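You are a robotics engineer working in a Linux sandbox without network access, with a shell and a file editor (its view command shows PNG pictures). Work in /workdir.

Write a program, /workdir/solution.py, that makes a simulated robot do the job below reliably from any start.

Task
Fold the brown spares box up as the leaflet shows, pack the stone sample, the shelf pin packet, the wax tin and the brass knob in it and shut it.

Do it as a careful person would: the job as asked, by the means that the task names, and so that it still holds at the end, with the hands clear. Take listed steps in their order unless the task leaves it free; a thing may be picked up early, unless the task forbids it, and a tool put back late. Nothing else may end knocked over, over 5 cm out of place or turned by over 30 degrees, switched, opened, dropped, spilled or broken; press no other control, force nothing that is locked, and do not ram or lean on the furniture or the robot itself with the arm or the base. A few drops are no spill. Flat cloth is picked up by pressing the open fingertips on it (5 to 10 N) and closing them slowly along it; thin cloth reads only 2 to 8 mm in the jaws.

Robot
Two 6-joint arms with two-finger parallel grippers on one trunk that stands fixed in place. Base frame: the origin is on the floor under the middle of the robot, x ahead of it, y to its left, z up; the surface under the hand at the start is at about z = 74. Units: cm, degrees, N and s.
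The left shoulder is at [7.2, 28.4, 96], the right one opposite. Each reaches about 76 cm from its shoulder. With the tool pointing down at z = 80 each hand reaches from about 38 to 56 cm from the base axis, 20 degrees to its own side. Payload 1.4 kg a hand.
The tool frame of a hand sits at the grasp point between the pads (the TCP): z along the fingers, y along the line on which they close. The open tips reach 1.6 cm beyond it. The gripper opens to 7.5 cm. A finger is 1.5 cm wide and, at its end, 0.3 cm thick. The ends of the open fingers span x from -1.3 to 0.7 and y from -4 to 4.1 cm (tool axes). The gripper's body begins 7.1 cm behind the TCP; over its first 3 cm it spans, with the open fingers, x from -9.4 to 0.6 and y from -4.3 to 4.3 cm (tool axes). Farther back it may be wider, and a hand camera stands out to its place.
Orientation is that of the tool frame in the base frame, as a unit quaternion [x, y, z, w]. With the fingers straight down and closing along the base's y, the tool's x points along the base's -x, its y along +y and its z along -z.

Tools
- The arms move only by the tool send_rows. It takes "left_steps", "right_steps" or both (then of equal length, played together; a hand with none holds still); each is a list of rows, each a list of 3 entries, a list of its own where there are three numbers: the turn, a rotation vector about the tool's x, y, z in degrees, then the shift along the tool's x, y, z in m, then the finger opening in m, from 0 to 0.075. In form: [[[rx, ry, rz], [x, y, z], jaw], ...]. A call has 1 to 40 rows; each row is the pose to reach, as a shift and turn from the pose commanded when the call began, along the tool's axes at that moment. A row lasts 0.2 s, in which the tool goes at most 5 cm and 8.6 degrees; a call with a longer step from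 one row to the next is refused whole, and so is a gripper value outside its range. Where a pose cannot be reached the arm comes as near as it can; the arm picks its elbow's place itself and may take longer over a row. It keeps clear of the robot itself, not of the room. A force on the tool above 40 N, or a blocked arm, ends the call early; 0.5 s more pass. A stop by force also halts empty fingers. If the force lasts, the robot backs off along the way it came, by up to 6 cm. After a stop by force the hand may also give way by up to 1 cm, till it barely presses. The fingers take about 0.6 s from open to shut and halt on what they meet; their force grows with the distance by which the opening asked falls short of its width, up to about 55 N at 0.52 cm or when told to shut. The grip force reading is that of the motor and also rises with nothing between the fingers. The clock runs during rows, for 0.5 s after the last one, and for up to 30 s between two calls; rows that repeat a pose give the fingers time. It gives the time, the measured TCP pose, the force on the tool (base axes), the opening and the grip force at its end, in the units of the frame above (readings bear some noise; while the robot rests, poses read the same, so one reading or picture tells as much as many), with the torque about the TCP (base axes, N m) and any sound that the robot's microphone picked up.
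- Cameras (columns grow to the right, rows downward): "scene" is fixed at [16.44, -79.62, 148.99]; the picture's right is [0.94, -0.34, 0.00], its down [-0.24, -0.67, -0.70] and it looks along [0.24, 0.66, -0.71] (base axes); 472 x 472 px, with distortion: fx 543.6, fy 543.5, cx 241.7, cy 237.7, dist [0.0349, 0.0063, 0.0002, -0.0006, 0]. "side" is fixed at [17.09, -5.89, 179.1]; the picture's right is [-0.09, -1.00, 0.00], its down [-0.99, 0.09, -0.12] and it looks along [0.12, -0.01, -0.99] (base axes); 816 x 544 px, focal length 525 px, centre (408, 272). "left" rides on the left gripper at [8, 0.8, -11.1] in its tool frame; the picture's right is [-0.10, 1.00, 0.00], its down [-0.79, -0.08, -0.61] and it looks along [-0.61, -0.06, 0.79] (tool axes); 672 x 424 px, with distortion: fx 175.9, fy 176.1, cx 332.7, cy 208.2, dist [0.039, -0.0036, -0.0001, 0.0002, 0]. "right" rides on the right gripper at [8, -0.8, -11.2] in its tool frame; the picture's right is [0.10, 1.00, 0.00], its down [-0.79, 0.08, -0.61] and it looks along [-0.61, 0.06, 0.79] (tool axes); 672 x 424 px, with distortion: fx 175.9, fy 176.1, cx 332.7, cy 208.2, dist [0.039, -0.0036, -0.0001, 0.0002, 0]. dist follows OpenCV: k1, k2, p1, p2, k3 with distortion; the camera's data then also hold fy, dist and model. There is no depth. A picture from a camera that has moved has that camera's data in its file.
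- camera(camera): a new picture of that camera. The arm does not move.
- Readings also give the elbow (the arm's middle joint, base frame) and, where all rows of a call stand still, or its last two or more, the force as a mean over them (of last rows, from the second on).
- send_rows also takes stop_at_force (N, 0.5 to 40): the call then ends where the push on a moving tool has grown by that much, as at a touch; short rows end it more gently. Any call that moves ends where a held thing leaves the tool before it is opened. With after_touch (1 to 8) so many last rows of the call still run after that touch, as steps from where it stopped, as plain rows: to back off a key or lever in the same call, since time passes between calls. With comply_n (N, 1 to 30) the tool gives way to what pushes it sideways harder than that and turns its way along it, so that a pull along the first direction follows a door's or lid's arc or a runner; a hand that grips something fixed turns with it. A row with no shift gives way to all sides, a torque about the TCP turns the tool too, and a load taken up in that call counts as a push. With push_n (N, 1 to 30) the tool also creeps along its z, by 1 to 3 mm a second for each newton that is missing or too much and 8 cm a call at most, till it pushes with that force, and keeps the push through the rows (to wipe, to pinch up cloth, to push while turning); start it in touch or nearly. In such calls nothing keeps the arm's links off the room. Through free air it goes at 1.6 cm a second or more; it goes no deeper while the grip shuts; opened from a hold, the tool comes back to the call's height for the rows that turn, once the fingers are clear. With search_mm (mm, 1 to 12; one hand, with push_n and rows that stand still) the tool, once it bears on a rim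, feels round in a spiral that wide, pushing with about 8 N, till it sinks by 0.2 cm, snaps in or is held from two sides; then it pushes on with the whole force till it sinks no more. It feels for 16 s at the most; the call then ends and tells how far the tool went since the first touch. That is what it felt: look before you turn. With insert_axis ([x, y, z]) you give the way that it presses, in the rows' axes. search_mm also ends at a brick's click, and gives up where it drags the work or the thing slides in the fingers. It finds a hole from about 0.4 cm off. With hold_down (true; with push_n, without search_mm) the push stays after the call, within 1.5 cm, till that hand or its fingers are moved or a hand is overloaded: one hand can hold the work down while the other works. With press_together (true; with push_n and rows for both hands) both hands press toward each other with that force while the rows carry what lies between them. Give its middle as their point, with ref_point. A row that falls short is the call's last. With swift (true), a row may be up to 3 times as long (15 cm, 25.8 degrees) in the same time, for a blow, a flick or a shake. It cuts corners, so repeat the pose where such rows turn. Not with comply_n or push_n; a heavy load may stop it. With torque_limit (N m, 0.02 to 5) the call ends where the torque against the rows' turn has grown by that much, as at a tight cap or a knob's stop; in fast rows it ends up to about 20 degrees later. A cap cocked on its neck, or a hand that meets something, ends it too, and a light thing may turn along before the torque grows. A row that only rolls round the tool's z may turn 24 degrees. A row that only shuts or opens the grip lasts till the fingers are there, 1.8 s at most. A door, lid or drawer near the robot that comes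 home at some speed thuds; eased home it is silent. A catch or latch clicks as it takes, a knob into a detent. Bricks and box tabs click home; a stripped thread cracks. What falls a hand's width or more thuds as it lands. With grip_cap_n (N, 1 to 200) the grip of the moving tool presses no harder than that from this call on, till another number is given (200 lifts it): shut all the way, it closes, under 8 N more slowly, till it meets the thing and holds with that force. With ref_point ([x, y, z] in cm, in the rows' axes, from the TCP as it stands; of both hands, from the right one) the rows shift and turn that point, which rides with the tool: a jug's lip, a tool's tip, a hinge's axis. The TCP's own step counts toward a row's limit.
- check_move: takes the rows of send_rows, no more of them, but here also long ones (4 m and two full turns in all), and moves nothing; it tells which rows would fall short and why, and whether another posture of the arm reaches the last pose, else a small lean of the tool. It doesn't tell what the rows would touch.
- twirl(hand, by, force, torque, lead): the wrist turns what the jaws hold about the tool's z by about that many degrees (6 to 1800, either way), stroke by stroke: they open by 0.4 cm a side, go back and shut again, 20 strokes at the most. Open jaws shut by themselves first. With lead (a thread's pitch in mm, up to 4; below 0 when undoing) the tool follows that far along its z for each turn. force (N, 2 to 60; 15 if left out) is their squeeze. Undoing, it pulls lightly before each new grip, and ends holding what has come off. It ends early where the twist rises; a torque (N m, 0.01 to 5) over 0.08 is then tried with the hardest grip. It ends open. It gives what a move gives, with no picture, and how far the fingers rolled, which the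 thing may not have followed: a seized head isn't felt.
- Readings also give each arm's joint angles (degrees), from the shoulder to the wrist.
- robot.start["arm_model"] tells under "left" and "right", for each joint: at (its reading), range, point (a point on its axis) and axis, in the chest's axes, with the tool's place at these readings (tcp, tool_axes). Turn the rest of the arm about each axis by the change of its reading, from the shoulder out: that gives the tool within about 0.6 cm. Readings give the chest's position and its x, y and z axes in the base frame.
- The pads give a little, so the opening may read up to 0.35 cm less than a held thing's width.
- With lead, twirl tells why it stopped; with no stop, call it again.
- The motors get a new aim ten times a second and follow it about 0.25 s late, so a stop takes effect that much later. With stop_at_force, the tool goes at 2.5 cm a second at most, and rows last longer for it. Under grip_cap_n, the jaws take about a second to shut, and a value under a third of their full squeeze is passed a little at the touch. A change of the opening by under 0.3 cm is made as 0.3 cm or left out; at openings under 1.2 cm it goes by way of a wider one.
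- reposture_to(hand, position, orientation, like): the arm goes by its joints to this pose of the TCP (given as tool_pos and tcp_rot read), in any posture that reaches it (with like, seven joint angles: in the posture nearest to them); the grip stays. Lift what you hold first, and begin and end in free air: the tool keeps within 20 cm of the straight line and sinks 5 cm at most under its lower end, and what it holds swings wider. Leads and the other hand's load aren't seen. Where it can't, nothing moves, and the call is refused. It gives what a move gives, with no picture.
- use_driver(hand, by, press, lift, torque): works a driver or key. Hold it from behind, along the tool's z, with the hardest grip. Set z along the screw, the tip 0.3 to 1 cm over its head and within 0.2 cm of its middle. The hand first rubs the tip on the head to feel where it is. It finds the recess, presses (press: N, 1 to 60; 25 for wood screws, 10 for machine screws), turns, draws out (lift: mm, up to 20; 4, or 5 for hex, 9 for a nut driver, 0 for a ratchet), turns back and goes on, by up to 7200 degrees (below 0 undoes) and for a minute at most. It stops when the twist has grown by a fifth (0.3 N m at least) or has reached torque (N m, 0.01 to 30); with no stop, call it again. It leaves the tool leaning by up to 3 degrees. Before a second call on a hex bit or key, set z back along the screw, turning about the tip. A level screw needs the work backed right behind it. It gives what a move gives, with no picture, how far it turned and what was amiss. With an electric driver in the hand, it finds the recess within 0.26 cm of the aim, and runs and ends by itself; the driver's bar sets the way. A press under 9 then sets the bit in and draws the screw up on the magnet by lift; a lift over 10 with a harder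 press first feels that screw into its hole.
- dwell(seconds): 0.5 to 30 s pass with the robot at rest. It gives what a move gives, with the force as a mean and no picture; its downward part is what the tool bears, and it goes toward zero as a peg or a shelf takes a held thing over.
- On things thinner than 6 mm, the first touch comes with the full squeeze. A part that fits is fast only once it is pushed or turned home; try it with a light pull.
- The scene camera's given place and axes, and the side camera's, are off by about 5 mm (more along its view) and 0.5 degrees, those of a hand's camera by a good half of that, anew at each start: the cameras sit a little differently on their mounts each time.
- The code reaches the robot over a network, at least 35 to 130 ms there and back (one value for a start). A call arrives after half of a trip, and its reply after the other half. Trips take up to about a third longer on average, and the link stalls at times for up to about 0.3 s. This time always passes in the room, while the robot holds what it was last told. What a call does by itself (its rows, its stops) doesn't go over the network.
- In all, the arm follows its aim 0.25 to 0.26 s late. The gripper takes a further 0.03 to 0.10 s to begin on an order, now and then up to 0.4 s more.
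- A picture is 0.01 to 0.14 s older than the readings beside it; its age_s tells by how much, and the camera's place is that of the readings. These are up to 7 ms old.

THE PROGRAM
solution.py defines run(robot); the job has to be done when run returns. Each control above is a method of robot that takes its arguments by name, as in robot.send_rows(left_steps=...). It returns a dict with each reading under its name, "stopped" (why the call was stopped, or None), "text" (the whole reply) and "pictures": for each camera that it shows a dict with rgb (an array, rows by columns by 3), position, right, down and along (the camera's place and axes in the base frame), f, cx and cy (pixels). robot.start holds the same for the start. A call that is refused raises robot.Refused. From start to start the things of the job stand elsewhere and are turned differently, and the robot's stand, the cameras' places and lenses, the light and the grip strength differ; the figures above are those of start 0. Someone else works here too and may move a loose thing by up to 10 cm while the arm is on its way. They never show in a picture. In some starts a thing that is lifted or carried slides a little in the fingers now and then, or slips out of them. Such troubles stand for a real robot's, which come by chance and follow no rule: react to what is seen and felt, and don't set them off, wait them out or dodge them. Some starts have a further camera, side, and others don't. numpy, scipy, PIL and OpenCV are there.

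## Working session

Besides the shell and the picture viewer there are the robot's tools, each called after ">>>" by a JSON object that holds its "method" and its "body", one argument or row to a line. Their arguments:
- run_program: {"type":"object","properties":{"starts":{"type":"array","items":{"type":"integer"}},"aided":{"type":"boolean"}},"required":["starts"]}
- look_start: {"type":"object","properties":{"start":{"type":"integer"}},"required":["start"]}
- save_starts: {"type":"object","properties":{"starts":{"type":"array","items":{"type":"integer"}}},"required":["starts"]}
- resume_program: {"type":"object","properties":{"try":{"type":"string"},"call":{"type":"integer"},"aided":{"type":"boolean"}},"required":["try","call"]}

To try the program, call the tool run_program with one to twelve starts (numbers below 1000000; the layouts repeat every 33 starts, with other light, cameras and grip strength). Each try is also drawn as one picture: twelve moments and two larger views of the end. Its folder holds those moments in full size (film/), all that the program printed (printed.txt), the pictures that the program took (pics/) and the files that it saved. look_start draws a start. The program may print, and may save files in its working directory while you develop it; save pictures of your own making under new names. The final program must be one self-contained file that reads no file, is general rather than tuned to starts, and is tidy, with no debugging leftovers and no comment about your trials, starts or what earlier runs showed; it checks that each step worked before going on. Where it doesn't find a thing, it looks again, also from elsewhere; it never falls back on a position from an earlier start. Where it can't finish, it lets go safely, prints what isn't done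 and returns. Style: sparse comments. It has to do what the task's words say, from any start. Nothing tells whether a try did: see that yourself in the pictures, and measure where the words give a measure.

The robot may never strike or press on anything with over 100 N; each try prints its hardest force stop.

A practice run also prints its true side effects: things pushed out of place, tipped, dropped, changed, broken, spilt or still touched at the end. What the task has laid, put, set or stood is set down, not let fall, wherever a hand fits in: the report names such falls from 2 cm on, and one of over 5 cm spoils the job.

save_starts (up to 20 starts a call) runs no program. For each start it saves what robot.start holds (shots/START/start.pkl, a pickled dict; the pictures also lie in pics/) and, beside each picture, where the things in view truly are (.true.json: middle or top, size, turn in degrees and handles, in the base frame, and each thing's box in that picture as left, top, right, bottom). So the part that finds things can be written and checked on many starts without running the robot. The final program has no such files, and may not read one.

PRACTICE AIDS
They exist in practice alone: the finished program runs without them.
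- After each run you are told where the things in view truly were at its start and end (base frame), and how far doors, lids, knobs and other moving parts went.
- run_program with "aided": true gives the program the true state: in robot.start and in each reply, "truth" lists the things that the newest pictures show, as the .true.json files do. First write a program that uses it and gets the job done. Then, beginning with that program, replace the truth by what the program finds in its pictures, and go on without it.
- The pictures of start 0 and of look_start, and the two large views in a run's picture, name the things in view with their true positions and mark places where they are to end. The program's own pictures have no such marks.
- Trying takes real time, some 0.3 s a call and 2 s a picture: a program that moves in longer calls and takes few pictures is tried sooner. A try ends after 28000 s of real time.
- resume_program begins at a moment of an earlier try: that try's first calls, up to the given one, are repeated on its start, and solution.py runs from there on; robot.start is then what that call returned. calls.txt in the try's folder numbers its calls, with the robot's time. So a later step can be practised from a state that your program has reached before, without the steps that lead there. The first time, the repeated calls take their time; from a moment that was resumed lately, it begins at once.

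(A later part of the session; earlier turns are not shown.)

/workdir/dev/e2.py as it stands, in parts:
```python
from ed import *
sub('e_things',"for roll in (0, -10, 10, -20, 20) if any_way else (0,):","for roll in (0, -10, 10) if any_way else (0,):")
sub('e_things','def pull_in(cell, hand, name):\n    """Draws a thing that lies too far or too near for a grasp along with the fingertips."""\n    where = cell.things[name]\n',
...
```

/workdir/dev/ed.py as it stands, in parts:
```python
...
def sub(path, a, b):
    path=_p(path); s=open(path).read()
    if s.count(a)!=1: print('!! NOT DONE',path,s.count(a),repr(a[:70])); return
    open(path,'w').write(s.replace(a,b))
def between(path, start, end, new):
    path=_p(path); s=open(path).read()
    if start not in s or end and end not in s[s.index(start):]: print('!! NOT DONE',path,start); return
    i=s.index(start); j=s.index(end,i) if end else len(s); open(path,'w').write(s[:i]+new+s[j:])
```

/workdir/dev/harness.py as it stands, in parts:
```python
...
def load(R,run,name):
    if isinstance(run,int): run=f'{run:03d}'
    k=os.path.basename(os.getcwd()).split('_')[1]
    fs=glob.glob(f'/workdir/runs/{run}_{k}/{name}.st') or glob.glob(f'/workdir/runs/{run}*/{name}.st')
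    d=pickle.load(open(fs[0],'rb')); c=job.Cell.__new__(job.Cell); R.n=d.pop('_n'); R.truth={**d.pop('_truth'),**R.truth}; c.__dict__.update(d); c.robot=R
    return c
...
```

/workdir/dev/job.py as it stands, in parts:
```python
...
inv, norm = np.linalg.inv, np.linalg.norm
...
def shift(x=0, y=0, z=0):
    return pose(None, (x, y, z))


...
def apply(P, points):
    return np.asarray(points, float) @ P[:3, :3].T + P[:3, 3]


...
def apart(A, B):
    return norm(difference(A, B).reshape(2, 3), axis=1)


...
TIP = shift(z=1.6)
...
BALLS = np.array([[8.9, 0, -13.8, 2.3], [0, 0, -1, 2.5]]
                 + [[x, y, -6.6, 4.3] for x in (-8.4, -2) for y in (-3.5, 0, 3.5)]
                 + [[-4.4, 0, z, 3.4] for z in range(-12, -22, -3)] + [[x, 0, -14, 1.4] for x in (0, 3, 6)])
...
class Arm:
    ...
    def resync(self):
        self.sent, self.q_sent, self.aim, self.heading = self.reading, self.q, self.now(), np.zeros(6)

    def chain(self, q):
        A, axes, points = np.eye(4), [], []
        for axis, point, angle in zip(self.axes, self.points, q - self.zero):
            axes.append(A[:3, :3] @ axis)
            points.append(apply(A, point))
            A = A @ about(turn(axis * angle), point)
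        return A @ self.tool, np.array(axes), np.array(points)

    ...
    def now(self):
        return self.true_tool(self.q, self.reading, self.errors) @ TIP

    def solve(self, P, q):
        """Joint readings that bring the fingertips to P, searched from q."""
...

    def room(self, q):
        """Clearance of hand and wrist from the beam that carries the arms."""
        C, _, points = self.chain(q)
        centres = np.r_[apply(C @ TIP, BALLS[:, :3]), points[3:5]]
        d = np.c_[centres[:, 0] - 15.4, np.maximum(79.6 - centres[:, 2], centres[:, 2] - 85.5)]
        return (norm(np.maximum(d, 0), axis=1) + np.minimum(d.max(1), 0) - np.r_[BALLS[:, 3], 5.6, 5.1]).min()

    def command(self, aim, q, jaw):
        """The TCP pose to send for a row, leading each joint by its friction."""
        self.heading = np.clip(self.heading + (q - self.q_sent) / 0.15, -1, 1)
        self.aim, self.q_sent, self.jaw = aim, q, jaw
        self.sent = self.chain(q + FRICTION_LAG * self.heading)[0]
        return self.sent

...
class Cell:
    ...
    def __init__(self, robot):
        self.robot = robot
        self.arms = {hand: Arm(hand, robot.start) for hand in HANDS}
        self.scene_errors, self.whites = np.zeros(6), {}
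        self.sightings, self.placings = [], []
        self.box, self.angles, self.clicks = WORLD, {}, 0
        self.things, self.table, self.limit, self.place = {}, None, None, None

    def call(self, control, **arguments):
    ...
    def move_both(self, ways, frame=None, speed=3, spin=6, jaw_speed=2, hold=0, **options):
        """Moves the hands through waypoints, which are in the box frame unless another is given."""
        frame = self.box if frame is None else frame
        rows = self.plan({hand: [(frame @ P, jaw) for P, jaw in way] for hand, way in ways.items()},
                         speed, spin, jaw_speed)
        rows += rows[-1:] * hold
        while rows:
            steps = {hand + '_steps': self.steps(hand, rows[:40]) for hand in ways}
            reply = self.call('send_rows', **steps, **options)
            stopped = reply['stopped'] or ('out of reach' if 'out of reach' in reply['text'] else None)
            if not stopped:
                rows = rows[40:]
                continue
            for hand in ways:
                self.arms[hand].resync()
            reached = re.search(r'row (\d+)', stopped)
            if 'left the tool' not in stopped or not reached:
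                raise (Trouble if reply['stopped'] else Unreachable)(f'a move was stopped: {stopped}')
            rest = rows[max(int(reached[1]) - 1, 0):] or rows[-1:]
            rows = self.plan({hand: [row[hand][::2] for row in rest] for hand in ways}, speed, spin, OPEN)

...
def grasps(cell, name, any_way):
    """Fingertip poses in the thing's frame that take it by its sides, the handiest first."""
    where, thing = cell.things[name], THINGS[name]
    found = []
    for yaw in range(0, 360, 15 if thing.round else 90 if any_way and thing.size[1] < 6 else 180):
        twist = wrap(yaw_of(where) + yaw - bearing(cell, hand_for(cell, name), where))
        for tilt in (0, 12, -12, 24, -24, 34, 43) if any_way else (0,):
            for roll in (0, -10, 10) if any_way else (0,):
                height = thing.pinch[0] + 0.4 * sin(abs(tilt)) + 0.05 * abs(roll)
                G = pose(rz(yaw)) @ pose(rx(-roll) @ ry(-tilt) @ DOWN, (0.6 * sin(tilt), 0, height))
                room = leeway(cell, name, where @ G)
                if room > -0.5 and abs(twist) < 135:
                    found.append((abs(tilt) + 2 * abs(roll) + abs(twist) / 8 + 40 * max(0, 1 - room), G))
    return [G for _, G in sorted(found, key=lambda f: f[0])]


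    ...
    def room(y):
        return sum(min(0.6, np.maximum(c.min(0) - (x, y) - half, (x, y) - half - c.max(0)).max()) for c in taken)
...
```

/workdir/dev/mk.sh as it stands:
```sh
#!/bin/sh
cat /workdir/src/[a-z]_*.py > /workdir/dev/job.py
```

```bash
cd /workdir/dev; cat > /tmp/q.py <<'X'
import pickle,glob,numpy as np,job,cv2
from job import *
np.set_printoptions(precision=1,suppress=True,linewidth=200)
for f in ['../runs/070_start51/p459.pkl']:
    d=pickle.load(open(f,'rb')); a=d['arms']['right']
    print(a.q, a.reading, a.now(), a.errors)
    for dz in range(0,-11,-1):
        q=a.solve(shift(z=dz)@a.aim,a.q); C,_,pts=a.chain(q)
        centres = np.r_[apply(C @ TIP, BALLS[:, :3]), pts[3:5]]
        dd = np.c_[centres[:, 0] - 15.4, np.maximum(79.6 - centres[:, 2], centres[:, 2] - 85.5)]
        r=(norm(np.maximum(dd, 0), axis=1) + np.minimum(dd.max(1), 0) - np.r_[BALLS[:, 3], 5.6, 5.1])
        print(dz,q,r.min().round(2),r.argmin(),centres[r.argmin()], pts[1:5].ravel())
    cv2.imwrite('../v/a.png',d['p']['rgb'][...,::-1])
X
PYTHONPATH=.:$PYTHONPATH python3 /tmp/q.py
```

```text
[  1.4  -8.2 140.4  47.1  87.9  -7. ] [[ -1.   -0.1   0.   22.3]
 [ -0.1   1.    0.  -29.5]
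 [ -0.    0.   -1.   86. ]
 [  0.    0.    0.    1. ]] [[ -1.   -0.1   0.   22.6]
 [ -0.1   1.    0.  -29.8]
 [ -0.    0.   -1.   84.2]
 [  0.    0.    0.    1. ]] [ 0.1 -0.2 -0.4  1.2  1.7  1.3  0.   0.1  0.  -0.3 -0.  -0.   0.5  0.  -0.6  0. ]
0 [  1.2  -8.1 140.3  47.2  88.3  -6.9] 4.41 1 [ 22.3 -29.6  85.4] [  8.  -29.9  96.    4.3 -30.  122.1  26.4 -29.5 110.1  30.5 -29.5 102.8]
-1 [  1.2  -6.8 141.8  44.4  88.3  -6.9] 4.39 1 [ 22.3 -29.6  84.5] [  8.  -29.9  96.    4.9 -30.  122.2  26.4 -29.5 109.1  30.4 -29.5 101.8]
-2 [  1.2  -5.3 143.2  41.5  88.3  -6.9] 4.38 1 [ 22.3 -29.6  83.5] [  8.  -29.9  96.    5.5 -30.  122.3  26.4 -29.5 108.1  30.4 -29.5 100.8]
-3 [  1.2  -3.7 144.6  38.6  88.3  -6.9] 4.37 1 [ 22.3 -29.6  82.5] [  8.  -29.9  96.    6.3 -30.  122.3  26.4 -29.5 107.1  30.4 -29.5  99.8]
-4 [  1.2  -2.  145.8  35.6  88.3  -6.9] 4.16 7 [ 23.7 -26.1  87.2] [  8.  -29.9  96.    7.1 -30.  122.4  26.4 -29.5 106.1  30.4 -29.5  98.8]
-5 [  1.2  -0.  146.9  32.5  88.3  -6.9] 4.01 7 [ 23.7 -26.1  86.2] [  8.  -29.9  96.    8.  -29.9 122.4  26.4 -29.5 105.2  30.4 -29.5  97.8]
-6 [  1.2   2.  148.   29.4  88.3  -6.9] 3.97 7 [ 23.7 -26.1  85.2] [  8.  -29.9  96.    8.9 -29.9 122.4  26.4 -29.5 104.2  30.4 -29.5  96.8]
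-7 [  1.2   4.3 148.9  26.2  88.3  -6.9] 3.36 0 [ 13.3 -31.3  91.2] [  8.  -29.9  96.   10.  -29.9 122.3  26.3 -29.5 103.2  30.4 -29.5  95.8]
-8 [  1.2   6.6 149.8  23.   88.3  -6.9] 2.37 0 [ 13.3 -31.3  90.2] [  8.  -29.9  96.   11.  -29.9 122.2  26.3 -29.5 102.2  30.4 -29.5  94.8]
-9 [  1.2   9.1 150.5  19.8  88.3  -6.9] 1.38 0 [ 13.3 -31.3  89.2] [  8.  -29.9  96.   12.2 -29.8 122.1  26.3 -29.5 101.2  30.3 -29.5  93.8]
  File "/tmp/q.py", line 8, in <module>
    q=a.solve(shift(z=dz)@a.aim,a.q); C,_,pts=a.chain(q)
  File "/workdir/dev/job.py", line 319, in solve
    raise Unreachable(f'the {self.hand} hand would meet the robot at {P[:3, 3].round(1)}')
job.Unreachable: the right hand would meet the robot at [ 22.6 -30.   74.2]
```

View /workdir/runs/070_start51/film.png

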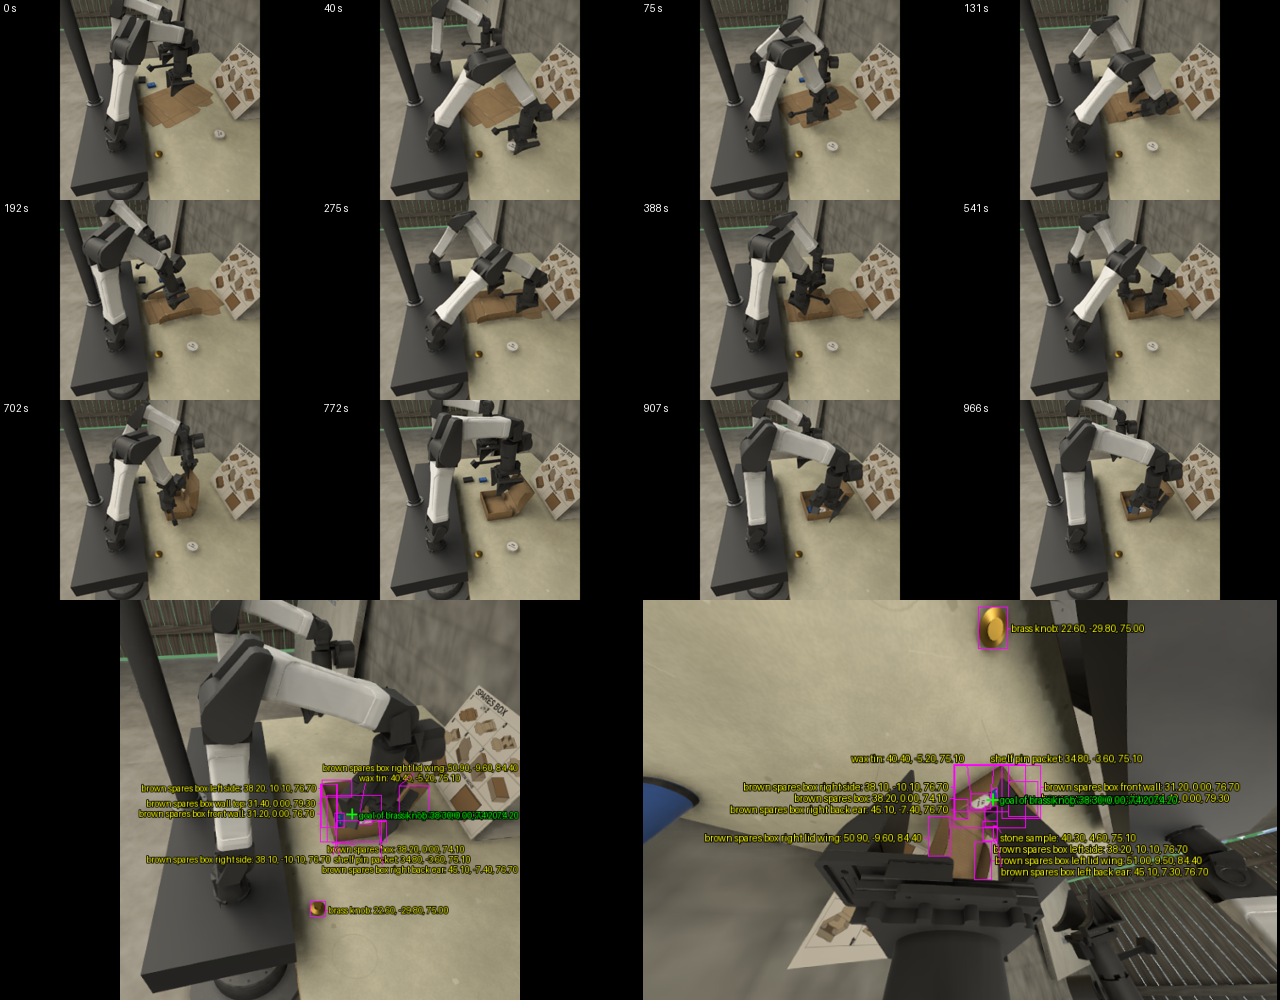

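```bash
cd /workdir; grep -rn "check_move" dev/*.py | cut -c1-260 | head; grep -rh "row" runs/0[0-2]*/printed.txt 2>/dev/null | cut -c1-250 | sort | uniq -c | sort -rn | head -8; grep -h "out of reach" runs/06*/log.txt runs/05*/log.txt | cut -c1-200 | sort | uniq -c | sort -rn | head
```

```text
      5 STOP stopped in row 3 (left hand): the held thing left the tool; the commanded pose is now the measured one
      1 [{"name": "brown spares box", "centre": [37.8, 10.6, 74.1], "size": [20.2, 13.9, 0.2], "yaw": -90.0, "tilt": 0, "foot_top_z": [74.0, 74.2]}, {"name": "stone sample", "centre": [64.6, 30.1, 74.9], "size": [5.0, 7.0, 1.8], "yaw": -8.0, "tilt": 0, "foot
      1 STOP stopped in row 4 (left hand): the force on the tool passed its limit at 46 N (the readings are from after the stop); the commanded pose is now the measured one
      1 BIGERR left [0.71 4.53 5.11] ["left hand out of reach, approached as far as the arm can: row 4 (row 4: the arm would meet the robot's body; short by 0.8 cm and 0.0 degrees)"]
      1 BIGERR left [-6.63  0.13 -2.21] ['left hand out of reach, approached as far as the arm can: row 6 (row 6: the arm would meet the other arm; short by 0.5 cm and 0.0 degrees)']
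      1 BIGERR left [-1.12 -1.97 -7.41] ["left hand out of reach, approached as far as the arm can: row 1 (row 1: the arm can't take that pose from this posture; short by 0.0 cm and 3.0 degrees)"]
      1 BIGERR left [-0.56  5.14  5.4 ] ["left hand out of reach, approached as far as the arm can: row 11 (row 11: the arm would meet the robot's body; short by 2.8 cm and 0.0 degrees)"]
      1 ABORT ['left hand out of reach, approached as far as the arm can: row 6 (row 6: the arm would meet the other arm; short by 0.5 cm and 0.0 degrees)']
     11 TROUBLE pack the stone sample: the stone sample is out of reach
      2 TROUBLE pack the shelf pin packet: a move was stopped: out of reach
      2 TROUBLE a move was stopped: out of reach
      1 pull_in:1065 <- pick:1080 <- park:1132 <- pick:1080 <- pack:1834 <- carry_out:2005 Trouble('the stone sample is out of reach')
      1 pull_in:1060 <- pick:1075 <- pack:1828 <- carry_out:1999 Trouble('the stone sample is out of reach')
      1 move_both:784 <- move_both:51 <- travel:915 <- tour:922 <- look:1260 <- fold_till:1465 <- shut:1721 <- carry_out:1756 Trouble('a move was stopped: out of reach')
      1    >> right hand out of reach, approached as far as the arm can: row 16 (row 16: the arm would meet the other arm; short by 0.7 cm and 1.0 degrees)
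      1    >> right hand out of reach, approached as far as the arm can: row 11 (row 11: the arm would meet the robot's body; short by 0.3 cm and 3.0 degrees)
      1    >> left hand out of reach, approached as far as the arm can: row 2 (row 2: the arm would meet the other arm; short by 0.4 cm and 0.0 degrees)
      1    >> left hand out of reach, approached as far as the arm can: row 14 (row 14: the arm would meet the other arm; short by 2.5 cm and 1.0 degrees)
```

```bash
cd /workdir/dev; cat > /tmp/e.py <<'X'
from ed import *
between('b_arm','    def room(self, q):','    def command(','''    def room(self, q):
        """Clearance of hand and wrist from the beam that carries the arms, and from this arm's foot."""
        C, _, points = self.chain(q)
        centres = np.r_[apply(C @ TIP, BALLS[:, :3]), points[3:5]]
        d = np.c_[centres[:, 0] - 15.4, np.maximum(79.6 - centres[:, 2], centres[:, 2] - 85.5)]
        beam = norm(np.maximum(d, 0), axis=1) + np.minimum(d.max(1), 0)
        foot = norm(np.maximum(centres - points[1], (-np.inf, -np.inf, 0)), axis=1) - 4.5
        return (np.minimum(beam, foot) - np.r_[BALLS[:, 3], 5.6, 5.1]).min()

''')
sub('d_cell',"self.things, self.table, self.limit, self.place = {}, None, None, None","self.things, self.table, self.limit, self.place = {}, None, None, None\n        self.dead_ends = []")
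sub('d_cell',"""                self.arms[hand].resync()
            reached =""","""                self.arms[hand].resync()
                if not reply['stopped']:
                    self.dead_ends.append(self.arms[hand].aim)
            reached =""")
sub('e_things',"""                    found.append((abs(tilt) + 2 * abs(roll) + abs(twist) / 8 + 40 * max(0, 1 - room), G))""",
"""                    risk = max(0, 1 - room) + 2 * sum((apart(where @ G, P) < (14, 30)).all() for P in cell.dead_ends)
                    found.append((abs(tilt) + 2 * abs(roll) + abs(twist) / 8 + 40 * risk, G))""")
X
PYTHONPATH=. python3 /tmp/e.py; sed -i 's/c.__dict__.update(d); c.robot=R/c.dead_ends=[]; c.__dict__.update(d); c.robot=R/' harness.py; ./mk.sh; cat ed.py; sed -n '/def room/,/def command/p' job.py; nproc; (python3 t22.py $(seq 0 16) > o1.txt 2>&1 & python3 t22.py $(seq 17 32) > o2.txt 2>&1; wait); cat o1.txt o2.txt | cut -c1-250
```

```text
def _p(path): return '/workdir/src/'+path+('' if path.endswith('.py') else '.py')
def sub(path, a, b):
    path=_p(path); s=open(path).read()
    if s.count(a)!=1: print('!! NOT DONE',path,s.count(a),repr(a[:70])); return
    open(path,'w').write(s.replace(a,b))
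def between(path, start, end, new):
    path=_p(path); s=open(path).read()
    if start not in s or end and end not in s[s.index(start):]: print('!! NOT DONE',path,start); return
    i=s.index(start); j=s.index(end,i) if end else len(s); open(path,'w').write(s[:i]+new+s[j:])
    def room(self, q):
        """Clearance of hand and wrist from the beam that carries the arms, and from this arm's foot."""
        C, _, points = self.chain(q)
        centres = np.r_[apply(C @ TIP, BALLS[:, :3]), points[3:5]]
        d = np.c_[centres[:, 0] - 15.4, np.maximum(79.6 - centres[:, 2], centres[:, 2] - 85.5)]
        beam = norm(np.maximum(d, 0), axis=1) + np.minimum(d.max(1), 0)
        foot = norm(np.maximum(centres - points[1], (-np.inf, -np.inf, 0)), axis=1) - 4.5
        return (np.minimum(beam, foot) - np.r_[BALLS[:, 3], 5.6, 5.1]).min()

    def command(self, aim, q, jaw):
def room_at(cell, P, jaw=OPEN):
    return card_distance(placed(cell.box, cell.angles), apply(P, gripper_skin(round(jaw)))).min()


def way_round(cell, hand, P, jaw):
    """Waypoints in the base frame that take the gripper to P, clear of the card."""
    arm, found = cell.arms[hand], []
    wide = max(jaw, arm.jaw)
    enough = min(2, room_at(cell, arm.aim, wide) - 0.2, room_at(cell, P, wide) - 0.2)
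    for aside, up in (0, 0), (0, 5), (6, 3), (8, 9), (13, 0), (14, 8):
        D = shift(0, SIDE[hand] * aside, up)
        for way in [P], [D @ arm.aim, P], [D @ P, P], [D @ arm.aim, D @ P, P]:
            if len(way) > 1 if aside or up else len(way) == 1:
                try:
                    rows = cell.plan({hand: [(Q, jaw) for Q in way]}, 3, 10, OPEN)
                except Unreachable:
                    continue
                found.append((min(room_at(cell, row[hand][0], wide) for row in rows), [(Q, jaw) for Q in way]))
                if found[-1][0] > enough:
                    return found[-1][1]
    return max(found, key=lambda f: f[0])[1] if found else [(P, jaw)]


def travel(cell, goals, frame=None, **how):
    """Takes each hand round the box to its (pose, jaw)."""
    frame = cell.box if frame is None else frame
    cell.move_both({hand: way_round(cell, hand, frame @ P, jaw) for hand, (P, jaw) in goals.items()}, WORLD, **how)


def tour(cell, stops, frame=None, hands=HANDS):
    """Shots from mirrored stops (lean angles, place)."""
    shots = []
    for angles, (x, y, z) in stops:
        goals = {hand: at(lean(hand, *angles), (x, SIDE[hand] * y, z), OPEN) for hand in hands}
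        with suppress(Unreachable):
            travel(cell, goals, frame, hold=1)
        shots += [cell.shoot(hand) for hand in hands]
    return shots


def locate(cell, views, spans, *guesses):
    """Fits the box to the views, from the angles so far or from guesses; looks wider if it has been moved."""
    cameras = [view.camera for view in views]

    def fit(box, angles):
        for view, camera in zip(views, cameras):
            view.camera = camera
        box, angles, support = fit_box(views, box, angles, spans)
        good, due = sum(support.values())
        return 2 * good - due, good / (due + 20), box, angles, support

    fits = []
    for angles in *guesses, cell.angles:
        if not fits or fits[-1][1] < 0.88:
            fits.append(fit(cell.box, angles))
    if max(f[1] for f in fits) < 0.65:
        around = [cell.box @ pose(rz(yaw), (x, y, 0)) for x in range(-12, 13, 3) for y in range(-12, 13, 3)
                  for yaw in range(-36, 37, 12)]
        for angles in *guesses, cell.angles:
            fits.append(fit(max(around, key=lambda P: area_score(views, placed(P, angles))), angles))
    _, share, box, angles, support = max(fits, key=lambda f: f[0])
    if share < 0.45:
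        raise Trouble('the box is not seen well enough')
    cell.box, cell.angles = flat(*box[:2, 3], yaw_of(box)), angles
    return support


# ---------------------------------------------------------------- handling the things

TABLE_GRID = table_grid((0, 80), (-70, 70), 1)
SURVEY = [((0, 0, 0), (33, 17, 98)), ((10, 22, 25), (42, 16, 98)), ((-10, 5, -15), (38, 32, 98)),
          ((15, 0, 75), (33, 20, 94))]


def raised(P, height):
    return shift(z=height) @ P


def home(hand, jaw=None):
    return at(lean(hand, 0, 0, 15), (34, SIDE[hand] * 25, TABLE + 15), jaw)


def spot_near(cell, hand, name, where, within):
    """Looks for the thing round a place with the hand's camera, leaving out the card that stands in between."""
    view, (x, y) = cell.shoot(hand).view, where[:2, 3]
    hidden = np.zeros(view.known.shape, np.uint8)
    for P, corners in zip(placed(cell.box, cell.angles), CORNERS):
        if np.prod(apply(inv(P), [view.camera[:3, 3], (x, y, TABLE + 1)])[:, 2]) < 0:
            view.paint(hidden, apply(P, corners), 1)
    view.known *= 1 - cv2.dilate(hidden, np.ones((9, 9), np.uint8))
    return find_thing([view], name, (max(x - within, 19), x + within), (y - within, y + within))


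def search(cell, names):
    """Looks the table over, from more and more places, till these things are found."""
    views = []
    for stop in SURVEY:
        views += [shot.view for shot in tour(cell, [stop], WORLD)] + cell.views(['scene'])
        cell.things.update({name: find_thing(views, name) for name in names})
        if all(cell.things[name] is not None for name in names):
            return
    raise Trouble('the ' + ' and the '.join(name for name in names if cell.things[name] is None) + ' cannot be found')


def is_packed(cell, name):
    where = cell.things[name]
    return bool(cell.angles) and where is not None and (abs(apply(inv(cell.box), where[:3, 3])[:2]) < (6.5, 9.5)).all()


def opening(cell, name):
    return THINGS[name].pinch[2] + 1 if is_packed(cell, name) else OPEN


def leeway(cell, name, P):
    """The room that the open gripper at P has from the table, the other things and the raised card."""
    points = apply(P, gripper_skin(opening(cell, name)))
    low = points[points[:, 2] < TABLE + 2.4]
    gaps = [norm(low[:, :2] - where[:2, 3], axis=1).min() - radius(other)
            for other, where in cell.things.items() if other != name and where is not None]
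    if cell.angles:
        gaps.append(card_distance(placed(cell.box, cell.angles), points[points[:, 2] > TABLE + 1.5]).min() - 0.7)
    return min(gaps + [2]) if points[:, 2].min() > TABLE + 0.1 else -9


def bearing(cell, hand, where):
    x, y, _ = where[:3, 3] - cell.arms[hand].points[0]
    return np.degrees(np.arctan2(y, x))


def hand_for(cell, name):
    return 'left' if cell.things[name][1, 3] > 0 else 'right'


def grasps(cell, name, any_way):
    """Fingertip poses in the thing's frame that take it by its sides, the handiest first."""
    where, thing = cell.things[name], THINGS[name]
    found = []
    for yaw in range(0, 360, 15 if thing.round else 90 if any_way and thing.size[1] < 6 else 180):
        twist = wrap(yaw_of(where) + yaw - bearing(cell, hand_for(cell, name), where))
        for tilt in (0, 12, -12, 24, -24, 34, 43) if any_way else (0,):
            for roll in (0, -10, 10) if any_way else (0,):
                height = thing.pinch[0] + 0.4 * sin(abs(tilt)) + 0.05 * abs(roll)
                G = pose(rz(yaw)) @ pose(rx(-roll) @ ry(-tilt) @ DOWN, (0.6 * sin(tilt), 0, height))
                room = leeway(cell, name, where @ G)
                if room > -0.5 and abs(twist) < 135:
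                    risk = max(0, 1 - room) + 2 * sum((apart(where @ G, P) < (14, 30)).all() for P in cell.dead_ends)
                    found.append((abs(tilt) + 2 * abs(roll) + abs(twist) / 8 + 40 * risk, G))
    return [G for _, G in sorted(found, key=lambda f: f[0])]


def go_home(cell, hand):
    if apart(cell.arms[hand].aim, home(hand)[0])[0] > 2:
        travel(cell, {hand: home(hand, OPEN)}, WORLD)


def approach(cell, name, any_way=False):
    """A grasp and the way to a pose over it, if there is one within reach."""
    hand = hand_for(cell, name)
    for least_elbow, G in product((45, 25), grasps(cell, name, any_way)):
        P = cell.things[name] @ G
        for way in [(raised(P, 9), OPEN)], [home(hand, OPEN), (raised(P, 9), OPEN)]:
            if (cell.reaches({hand: way + [(P, OPEN), (raised(shift(0.4) @ P, 3), OPEN)]})
                    and cell.plan({hand: way}, 4, 10, OPEN)[-1][hand][1][2] > least_elbow):
                return G, way
    return None, None


def pull_in(cell, name):
    """Draws a thing that lies too far or too near for a grasp along with the fingertips."""
    where, hand = cell.things[name], hand_for(cell, name)
    way_in = np.array([38, SIDE[hand] * 33, TABLE]) - where[:3, 3]
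    along, length = way_in / norm(way_in), min(norm(way_in), 11)
    rim = -(solid(name) @ where[:3, :3].T @ along).min()
    leans = [(rz(bearing(cell, hand, where)) @ ry(-tilt) @ DOWN, tilt) for tilt in (20, 32, 42, 48)]
    for R, tilt in leans + [(lean(hand, 0, -25, 90), 25)]:
        behind = rim + 1.8 + 1.6 * sin(tilt) / cos(tilt)
        start, end = (pose(R, where[:3, 3] + d * along + (0, 0, 0.9)) for d in (-behind, length - behind + 1))
        down, pull = [home(hand, 2), (raised(start, 6), 2), (raised(start, 2), 2)], [(start, 2), (end, 2)]
        if cell.reaches({hand: down + pull}):
            cell.move(hand, *down, frame=WORLD)
            cell.move(hand, *pull, frame=WORLD, speed=1)
            cell.move(hand, (shift(*-along) @ end, 2), (raised(end, 9), OPEN), frame=WORLD, hold=1)
            cell.things[name] = spot_near(cell, hand, name, shift(*along * length / 2) @ where, 12)
            return
    cell.things[name] = None
    raise Trouble(f'the {name} is out of reach')


def pick(cell, name, any_way=False):
    """Takes the thing, still on the table, from straight above or any way. Gives the hand and the grasp."""
    _, least, most, force = THINGS[name].pinch
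    for _ in range(8):
        if cell.things[name] is None:
            search(cell, [name])
        hand, jaw = hand_for(cell, name), opening(cell, name)
        arm = cell.arms[hand]
        cell.relax(hand)
        go_home(cell, OTHER[hand])
        G, way = approach(cell, name, any_way)
        if G is None:
            if is_packed(cell, name):
                break
            (pull_in if any_way else park)(cell, name)
            continue
        cell.move(hand, *way, frame=WORLD, hold=5)
        for height, within in (3, 1.5), (2.6, 0.8):
            before = cell.things[name]
            seen = cell.things[name] = spot_near(cell, hand, name, before, 13)
            if seen is None:
                break
            swing = 0 if THINGS[name].round else wrap(yaw_of(seen) - yaw_of(before), 180)
            seen = cell.things[name] = flat(*seen[:2, 3], yaw_of(before) + swing)
            if apart(seen, before)[0] > within or abs(swing) > 12 or not cell.reaches({hand: [(seen @ G, jaw)]}):
                break
            cell.move(hand, (raised(seen @ G, height), jaw), frame=WORLD, speed=2, hold=3)
            arm.trim()
        else:
            cell.move(hand, (seen @ G, jaw), frame=WORLD, speed=0.6, hold=1)
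            if arm.miss()[2] > -0.7:
                cell.move(hand, (seen @ G, 0), frame=WORLD, hold=4, grip_cap_n=force)
                if least < arm.width < most:
                    cell.relax(hand)
                    return hand, G
                cell.move(hand, (arm.aim, jaw), frame=WORLD, hold=1)
        cell.move(hand, (shift(z=TABLE + 9 - arm.aim[2, 3]) @ arm.aim, jaw), frame=WORLD)
    cell.things[name] = None
    raise Trouble(f'the {name} could not be taken')


def carry(cell, hand, name, way, **how):
    """Moves a held thing, and checks that it is still in the fingers."""
    cell.move(hand, *[(P, 0) for P in way], frame=WORLD, **how)
    if cell.arms[hand].width < THINGS[name].pinch[1] - 0.4:
        cell.things[name] = None
        raise Trouble(f'the {name} slipped out of the fingers')


def set_down(cell, hand, name, P, gap=OPEN, rise=8):
    """Lowers the held thing from just above to the fingertip pose P, and lets it go."""
    arm = cell.arms[hand]
    arm.trim()
    carry(cell, hand, name, [raised(P, 0.05)], speed=1, hold=1)
    jaw = min(arm.width + gap, OPEN)
    cell.move(hand, (P, jaw), frame=WORLD, hold=2)
    cell.relax(hand)
    cell.move(hand, (raised(P, rise), jaw), frame=WORLD, hold=1, grip_cap_n=200)


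def is_aside(p, room, swept):
    """Whether a spot is clear of where the hands work and of the card in each of these placings."""
    return abs(p[1]) - room > 23 and all(card_distance(panels, [(*p, TABLE)])[0] > room + 1.5 for panels in swept)


def park(cell, name, swept=None):
    """Sets a thing aside, where it is out of the way and easy to take again."""
    hand, G = pick(cell, name, any_way=True)
    where, g, room = cell.things[name], SIDE[hand], radius(name) + 1
    swept = swept or [placed(cell.box, cell.angles)]
    others = [P[:2, 3] for other, P in cell.things.items() if other != name and P is not None]
    spots = [np.array((x, g * y)) for x in range(28, 52, 2) for y in range(26, 47, 2)]
    spots = [p for p in spots if is_aside(p, room, swept) and all(norm(p - q) > 10 for q in others)
             and cell.table[norm(TABLE_GRID[..., :2] - p, axis=2) < room + 1].all()]
    for p in sorted(spots, key=lambda p: norm(p - where[:2, 3]) + norm(p - (38, g * 30))):
        heading = yaw_of((where @ G)[:3, :3] @ DOWN)
        for swing in sorted((0, -heading / 2, -heading), key=lambda a: abs(heading + a)):
            goal = flat(*p, yaw_of(where) + swing)
            way = [raised(where @ G, 2.8), raised(goal @ G, 2.8)]
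            if cell.reaches({hand: [(P, 0) for P in way + [goal @ G, raised(goal @ G, 8)]]}):
                carry(cell, hand, name, way, speed=2, hold=1)
                set_down(cell, hand, name, goal @ G)
                cell.things[name] = spot_near(cell, hand, name, goal, 6)
                cell.move(hand, home(hand, OPEN), frame=WORLD)
                return
    set_down(cell, hand, name, where @ G)
    raise Trouble(f'there is no room to set the {name} aside')


# ---------------------------------------------------------------- laying the blank out

MIDDLE = shift(6)
WORK_PLACE, LEAST_X = flat(39.2, 0, 0), 38.2


def survey(cell):
    """Finds the blank, the things and the free table, and learns the errors of the arms."""
    for hand in sorted(HANDS, key=lambda h: SIDE[h] * cell.arms[h].reading[1, 3]):
        cell.jump(hand, pose(DOWN, (30, SIDE[hand] * 20, 97)))
    shots = [cell.shoot('scene')] + tour(cell, SURVEY, WORLD) + [cell.shoot('scene')]
    views = [shot.view for shot in shots]

    def fit(box):
        total = 0
        for shot in shots:
            shot.view.camera = cell.camera_of(shot)
            good, due = align(shot.view, box, True)
            total += 2 * good - due
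< truncated lines 316-896 >
..., lid=lid) @ G, 0

    cell.box = LID_PLACE
    cell.move(hand, grip(80, 9), speed=1.5, hold=1)
    cell.settle(hand)
    take_front(cell, OTHER[hand])
    cell.relax(hand)
    cell.move(hand, *[grip(90 - a, a) for a in sweep(10, 50, 6.5)])
    cell.wait(3)
    cell.move(hand, grip(50, 40), grip(68, 30), hold=1)
    cell.angles.update(back=68, lid=30)


def fold_flap(cell, hand):
    """Slides the fingers up the lid onto the flap and bends it, while the other hand still holds the box."""
    G = astride(hand, LID_X, 20.3, 0, y=3.5, roll=22)[0]

    def grip(back, lid, flap):
        taut = 0.6 * ramp(flap, 0, 36)
        return shift(taut / 2, 0, taut) @ as_on('flap', back=back, lid=lid, flap=flap) @ G

    cell.move(hand, (cell.aim(hand), 1.2), (grip(68, 30, 0), 1.2), speed=2, hold=2)
    cell.settle(hand, 0.7, 0.8)
    shut_on_card(cell, hand, (cell.aim(hand), 1.2))
    cell.relax(hand)
    cell.move(hand, *[(grip(68 - 33 * k, 30 - 12 * k, 120 * k), 0) for k in sweep(0.05, 1, 0.05)])
    cell.wait(3)
    cell.move(hand, *[(grip(35 + 7 * k, 18 + 10 * k, 120 - 53 * k), 0) for k in sweep(0.25, 1, 0.25)])
    let_go(cell, hand, 2.5, 6)
    let_go(cell, OTHER[hand])
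    cell.angles.update(back=34, lid=26, flap=65)


def look_at_lid(cell):
    creases = {'back': Crease(20, 95), 'lid': Crease(0, 100), 'flap': Crease(-10, 120, 65, 45),
               'left wing': Crease(60, 115), 'right wing': Crease(60, 115)}
    return look(cell, creases, [AT_LID, AT_WING])


def put_lid_up(cell):
    try:
        raise_lid(cell, 'left')
    except Trouble:
        withdraw(cell)
        look(cell, {'back': Crease(0, 80), 'lid': Crease(-8, 30)}, [AT_LID, FROM_FRONT])
        raise
    check_lid(cell, 'right')


def put_wing_in(cell, hand):
    hand_over(cell, OTHER[hand])
    fold_wing(cell, hand)


def put_flap_in(cell):
    crease_hinge(cell, 'left')
    fold_flap(cell, 'left')
    if look_at_lid(cell):
        raise Trouble('the flap does not stay folded')


# ---------------------------------------------------------------- packing and shutting

def free_slot(cell, hand, name):
    """The place in the thing's row that is nearest to this hand and has room for thing and fingertips."""
    (width, length, _), (x, yaw) = THINGS[name].size, THINGS[name].slot
    half = np.array([width / 2 + 0.9, length / 2] if yaw else [length / 2, width / 2 + 0.9])
    taken = [apply(inv(cell.box) @ P, solid(other))[:, :2] for other, P in cell.things.items()
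             if other != name and is_packed(cell, other)]

    def room(y):
        return sum(min(0.6, np.maximum(c.min(0) - (x, y) - half, (x, y) - half - c.max(0)).max()) for c in taken)
    most = min(5.2, 7.6 - (length if yaw else width) / 2)
    return x, max(SIDE[hand] * sweep(most, -most, 0.4), key=room), yaw


def put_in(cell, name):
    """Carries the thing low to the box, over its wall, and sets it down in its row."""
    hand, G = pick(cell, name)
    x, y, yaw = free_slot(cell, hand, name)
    start, g, inside = cell.things[name] @ G, SIDE[hand], is_packed(cell, name)
    cell.things[name] = None

    def over(x, y, z, yaw=yaw):
        return cell.box @ pose(lean(hand, 0, 0, yaw), (x, y, G[2, 3] + CARD + z))

    if not inside:
        beside = over(-3, g * 19, 2.8)
        halfway = pose(over(0, 0, 0, 20)[:3, :3], (raised(start, 2.8)[:3, 3] + beside[:3, 3]) / 2)
        carry(cell, hand, name, [raised(start, 2.8), halfway, beside], speed=2)
    high = raised(start, 6.8) if inside else over(-3, g * 17, 6.8)
    carry(cell, hand, name, [high, over(x - 1, y, 6.8), over(x, y, 3)], speed=2, hold=1)
    set_down(cell, hand, name, over(x, y, 0), 0.9, 6)
    cell.move(hand, (over(-2, (y + g * 5) / 2, 8), OPEN), frame=WORLD, hold=1)
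    cell.things[name] = spot_near(cell, hand, name, cell.box, 10)
    go_home(cell, hand)


def pack(cell, name):
    """Packs the thing from wherever it lies, clear of where the wings and the flap will come down."""
    if cell.things[name] is None:
        look_at_lid(cell)
        search(cell, [name])
    if is_packed(cell, name):
        if approach(cell, name)[0] is None:
            return
    elif card_distance(placed(cell.box, cell.angles), [cell.things[name][:3, 3]])[0] < radius(name) + 5:
        park(cell, name)
        look_at_lid(cell)
    put_in(cell, name)
    if cell.things[name] is None:
        search(cell, [name])
    corners = apply(inv(cell.box) @ cell.things[name], solid(name))
    if not is_packed(cell, name) or corners[:, 0].min() < -6 or abs(corners[:, 1]).max() > 9.1:
        cell.things[name] = None
        raise Trouble(f'the {name} does not lie well in the box')


def square_up(cell):
    """Draws the open box back to its place by the front wall, if it has slid or turned."""
    x, y, _, _, _, yaw = difference(LID_PLACE, cell.box) / (1 if cell.angles['lid'] < LEANING else 0.6)
    if (not -1.2 < x < 1.5 or abs(y) > 3 or abs(yaw) > 6) and cell.angles['back'] < 60:
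        hand = 'left' if yaw < 0 else 'right'
        take_front(cell, hand)
        slide_to(cell, hand, LID_PLACE)
        let_go(cell, hand)
        look_at_lid(cell)


def on_lid(hand, back, lid, spot, gap=0.45):
    """The shut fingertips on the outside of the lid."""
    p = apply(frames({'back': back, 'lid': lid})['lid'], (spot, SIDE[hand] * 4.5, -gap))
    return at(lean(hand, 52, -10, 90) if spot < 15 else lean(hand, 45, -8, 90), p, 0)


def push_lid(cell, hand, *way):
    cell.move(hand, *way, speed=0.8, hold=1)
    if norm(cell.arms[hand].miss()) > 1.5:
        raise Trouble('the lid jams')


def tuck_flap(cell, hand, depth):
    """Guides the flap's edge in behind the front wall while the other hand pushes the half-shut lid down."""
    pusher = OTHER[hand]

    def tuck(x, z, pitch=30, y=-2):
        return astride(hand, x, z, 0, 0, pitch, y, 50)

    spot = np.clip(apply(inv(frames(cell.angles)['lid']), cell.tip(pusher))[0], 17.5, 24)
    push_lid(cell, pusher, on_lid(pusher, 90, 60, spot))
    cell.settle(pusher)
    x, _, z = apply(frames({**cell.angles, 'lid': 60})['flap'], (29.85, 0, 0))
    cell.move(hand, tuck(x - 1.5, 11, 20, 13), tuck(x - 1.5, z - 1.6, 20, 8), tuck(x - 1.3, z - 1.6, 25))
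    for stop in (x, z - 1.6), ((x + depth) / 2, z / 2 + 2.3), (depth, 6.6):
        cell.arms[hand].trim(0.7, 1.2)
        cell.move(hand, tuck(*stop), speed=0.6)
    cell.settle(hand, 0.7, 1.2)
    cell.move_both({pusher: [on_lid(pusher, 90, a, spot) for a in (72, 77)],
                    hand: [tuck(depth, 6.6), tuck(depth - 0.2, 6.5)]}, speed=0.4, hold=1)
    cell.settle(pusher, 0.7, 1)
    cell.relax(hand)
    cell.move(hand, tuck(-7.8, 7.2), tuck(-8, 12, 15, 14))
    push_lid(cell, pusher, on_lid(pusher, 90, 84, spot))
    return spot


def half_shut(cell, hand):
    """If the lid leans far over, the other hand brings the back wall up, or the wings would land on the back ears."""
    rest, helper = cell.angles['lid'], OTHER[hand]
    if rest < LEANING:
        way = (65, rest + 8, 18.6), (78, rest + 13, 19.4), (90, rest + 17, 20.2), (90, 59, 20)
        return push_lid(cell, hand, *[on_lid(hand, *stop) for stop in way])

    def beside(back, lid):
        return shift(0, SIDE[helper] * 10, 2) @ on_lid(helper, back, lid, 13.2, 1.6)[0], 0

    push_lid(cell, hand, on_lid(hand, 55, 50, 20.3))
    travel(cell, {helper: beside(55, 50)})
    cell.move(helper, on_lid(helper, 55, 50, 13.2, 1.6), speed=1.5, hold=1)
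    cell.settle(helper, 0.7, 1)
    way = (62, 42), (74, 36), (86, 40), (90, 48), (90, 59)
    cell.move_both({h: [on_lid(h, *stop, spot) for stop in way] for h, spot in ((hand, 20.3), (helper, 13.2))},
                   speed=0.5, hold=1)
    cell.relax(helper)
    cell.move(helper, on_lid(helper, 90, 59, 13.2, 1.6), beside(90, 59))


def bring_lid_down(cell, hand):
    """Pushes the lid over till it is half shut, has the flap tucked in, and presses the lid home."""
    half_shut(cell, hand)
    start = cell.box
    for depth in -5.25, -4.95, -4.7:
        cell.angles.update(back=90, lid=60)
        look(cell, {'lid': Crease(30, 80)}, [AT_FLAP], [OTHER[hand]])
        if (apart(start, cell.box) > (2, 7)).any():
            raise Trouble('the box slides away under the push')
        try:
            spot = tuck_flap(cell, OTHER[hand], depth)
            push_lid(cell, hand, on_lid(hand, 90, 95, spot))
            cell.wait(5)
            cell.relax(hand)
            return cell.move(hand, on_lid(hand, 90, 90, spot, 10))
        except Trouble as trouble:
            print(trouble)
            cell.relax(hand)
            cell.move(hand, on_lid(hand, 90, 59, 20), speed=0.8, hold=1)
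    raise Trouble('the flap does not go in')


def shut_lid(cell, attempt, hand):
    """One hand comes in behind the lid and shuts it; if it can't, it lets the lid back gently."""
    def behind(y):
        x, _, z = apply(frames(cell.angles)['lid'], (25.35, 0, 0))
        return at(lean(hand, 45, 12, 90), (x + 2.4, SIDE[hand] * y, z - 1.6), 0)

    square_up(cell)
    travel(cell, {hand: behind(16), OTHER[hand]: astride(OTHER[hand], -8, 12, 0, 0, 15, 18, 50)})
    cell.move(hand, behind(5.5), speed=2)
    try:
        bring_lid_down(cell, hand)
    except Trouble:
        cell.move(hand, *[on_lid(hand, back, 42, 20) for back in (85, 65, 45, 30)], speed=1)
        raise
    cell.wait(3)


def shut(cell):
    look_at_lid(cell)
    creases = {'back': Crease(20, 95, 88, 80), 'lid': Crease(10, 100, 93, 86), 'flap': Crease(0, 110, 87)}
    fold_till(cell, creases, shut_lid, 'left', stops=[FROM_AFAR, AT_LID, AT_WING])


# ---------------------------------------------------------------- the job

Step = namedtuple('Step', 'title tries action arguments')
STEPS = [Step(title, tries, action, arguments) for title, tries, action, *arguments in (
    ('find the flat box', 2, survey),
    ('clear the table round it', 8, clear_table),
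    ('lay it out', 2, lay_out),
    ('measure it', 2, close_look),
    ('fold the right side up', 1, put_side_up, 'right'),
    ('fold the left side up', 1, put_side_up, 'left'),
    ('fold the back ears in', 1, put_back_ears_in),
    ('fold the left ears in', 1, put_ears_in, 'left'),
    ('fold the right ears in', 1, put_ears_in, 'right'),
    ('crease the front wall', 1, start_front),
    ('crease the inner wall', 1, start_inner),
    ('put the front wall up and latch the inner wall', 1, put_front_up),
    ('crease the back wall', 1, start_back),
    ('put the back wall up', 3, put_lid_up),
    ('fold the left wing', 1, put_wing_in, 'left'),
    ('fold the right wing', 1, put_wing_in, 'right'),
    ('fold the flap', 1, put_flap_in),
    *[(f'pack the {name}', 7, pack, name) for name in THINGS],
    ('shut the lid', 1, shut))]


def release(cell, hand):
    """Opens the fingers, after lowering a thing that they hold till it rests."""
    arm = cell.arms[hand]
    arm.resync()
    if arm.jaw == 0 and arm.width > 1:
        with suppress(Trouble):
            cell.move(hand, (raised(arm.aim, TABLE + 1 - arm.aim[2, 3]), 0), frame=WORLD, speed=0.5, stop_at_force=8)
    cell.move(hand, (arm.aim, min(arm.width + 2.5, OPEN)), frame=WORLD, jaw_speed=0.7, hold=1, grip_cap_n=200)


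def retreat(cell, hand):
    P, g = cell.arms[hand].aim, SIDE[hand]
    rest = pose(lean(hand, 10, 0, 45), (33, g * 27, TABLE + 18))
    ways = [[(Q, None) for Q in (out, shift(0, g * aside, max(0, TABLE + top - out[2, 3])) @ out, rest)]
            for top, aside in ((14, 3), (9, 6), (0, 0)) for out in [drawn_back(P, d) for d in (8, 5, 2, 0)]]
    way = next((way for way in ways if cell.reaches({hand: way})), None)
    if way:
        cell.move(hand, *way, frame=WORLD, speed=2)
    cell.jump(hand, rest)


def withdraw(cell):
    """Lets go and brings both hands clear of the box."""
    cell.relax(*HANDS)
    for action in release, retreat:
        for hand in sorted(HANDS, key=lambda h: -cell.arms[h].aim[2, 3]):
            with suppress(Trouble):
                action(cell, hand)


def carry_out(cell, step):
    for tries_left in reversed(range(step.tries)):
        try:
            return step.action(cell, *step.arguments)
        except Trouble as trouble:
            print(f'{step.title}: {trouble}')
            withdraw(cell)
            if not tries_left:
                raise


def run(robot):
    cell = Cell(robot)
    for k, step in enumerate(STEPS):
        try:
            carry_out(cell, step)
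        except Trouble:
            print('Not done: ' + '; '.join(step.title for step in STEPS[k:]) + '.')
            return
    withdraw(cell)
    print('The box is folded, packed and shut.')
2
0 147 packet(t0) sample(t0) || sample(t0) packet(t0) tin(t0) knob(t0)
1 181 knob(t24) packet(t24) tin(t0) sample(t0) || sample(t0) packet(t0) tin(t0) knob(t0)
2 165 tin(t0) packet(t0) knob(t0) || sample(t0) packet(t0) tin(t0) knob(t0)
3 146 tin(t0) knob(t0) || sample(t0) packet(t0) tin(t0) knob(t0)
4 146 sample(t0) knob(t0) || sample(t0) packet(t0) tin(t0) knob(t0)
5 176 PULL sample(t0) knob(t0) tin(t43) || sample(t0) packet(t0) tin(t0) knob(t0)
6 125 knob(t0) || sample(t0) packet(t0) tin(t0) knob(t0)
7 173 packet(t0) tin(t34) sample(t0) || sample(t0) packet(t0) tin(t0) knob(t0)
8 170 knob(t0) packet(t24) tin(t0) || sample(t0) packet(t0) tin(t0) knob(t0)
9 151 packet(t24) tin(t0) || sample(t0) packet(t0) tin(t0) knob(t0)
10 157 tin(t0) knob(t0) packet(t0) || sample(t0) packet(t0) tin(t0) knob(t0)
11 165 knob(t0) packet(t43) sample(t12) || sample(t0) packet(t0) tin(t0) knob(t0)
12 149 packet(t12) knob(t0) || sample(t0) packet(t0) tin(t0) knob(t0)
13 142 knob(t0) tin(t0) || sample(t0) packet(t0) tin(t0) knob(t0)
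14 172 packet(t0) knob(t0) tin(t24) || sample(t0) packet(t0) tin(t0) knob(t0)
15 165 sample(t0) tin(t0) packet(t0) || sample(t0) packet(t0) tin(t0) knob(t0)
16 165 sample(t0) tin(t0) packet(t0) || sample(t0) packet(t0) tin(t0) knob(t0)
17 157 packet(t0) sample(t0) || sample(t0) packet(t0) tin(t0) knob(t0)
18 171 tin(t0) packet(t0) || sample(t10) sample(t0) packet(t0) tin(t0) knob(t0)
19 138 knob(t0) packet(t0) || sample(t0) packet(t0) tin(t0) knob(t0)
20 147 tin(t0) knob(t0) || sample(t0) packet(t0) tin(t0) knob(t0)
21 131 knob(t24) || sample(t0) packet(t0) tin(t0) knob(t0)
22 176 tin(t24) packet(t0) knob(t0) || sample(t0) packet(t0) tin(t0) knob(t0)
23 166 sample(t0) knob(t0) tin(t0) || sample(t0) packet(t0) tin(t0) knob(t0)
24 146 tin(t0) knob(t0) || sample(t0) packet(t0) tin(t0) knob(t0)
25 168 knob(t0) packet(t0) sample(t24) || sample(t0) packet(t0) tin(t0) knob(t0)
26 178 packet(t0) tin(t34) sample(t0) || sample(t0) packet(t0) tin(t0) knob(t0)
27 186 packet(t43) sample(t12) tin(t12) knob(t0) || sample(t0) packet(t0) tin(t0) knob(t0)
28 144 knob(t0) packet(t0) || sample(t0) packet(t0) tin(t0) knob(t0)
29 144 sample(t0) tin(t0) || sample(t0) packet(t0) tin(t0) knob(t0)
30 142 sample(t0) packet(t0) || sample(t0) packet(t0) tin(t0) knob(t0)
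31 149 packet(t0) sample(t0) || sample(t0) packet(t0) tin(t0) knob(t0)
32 133 tin(t24) || sample(t0) packet(t0) tin(t0) knob(t0)
```

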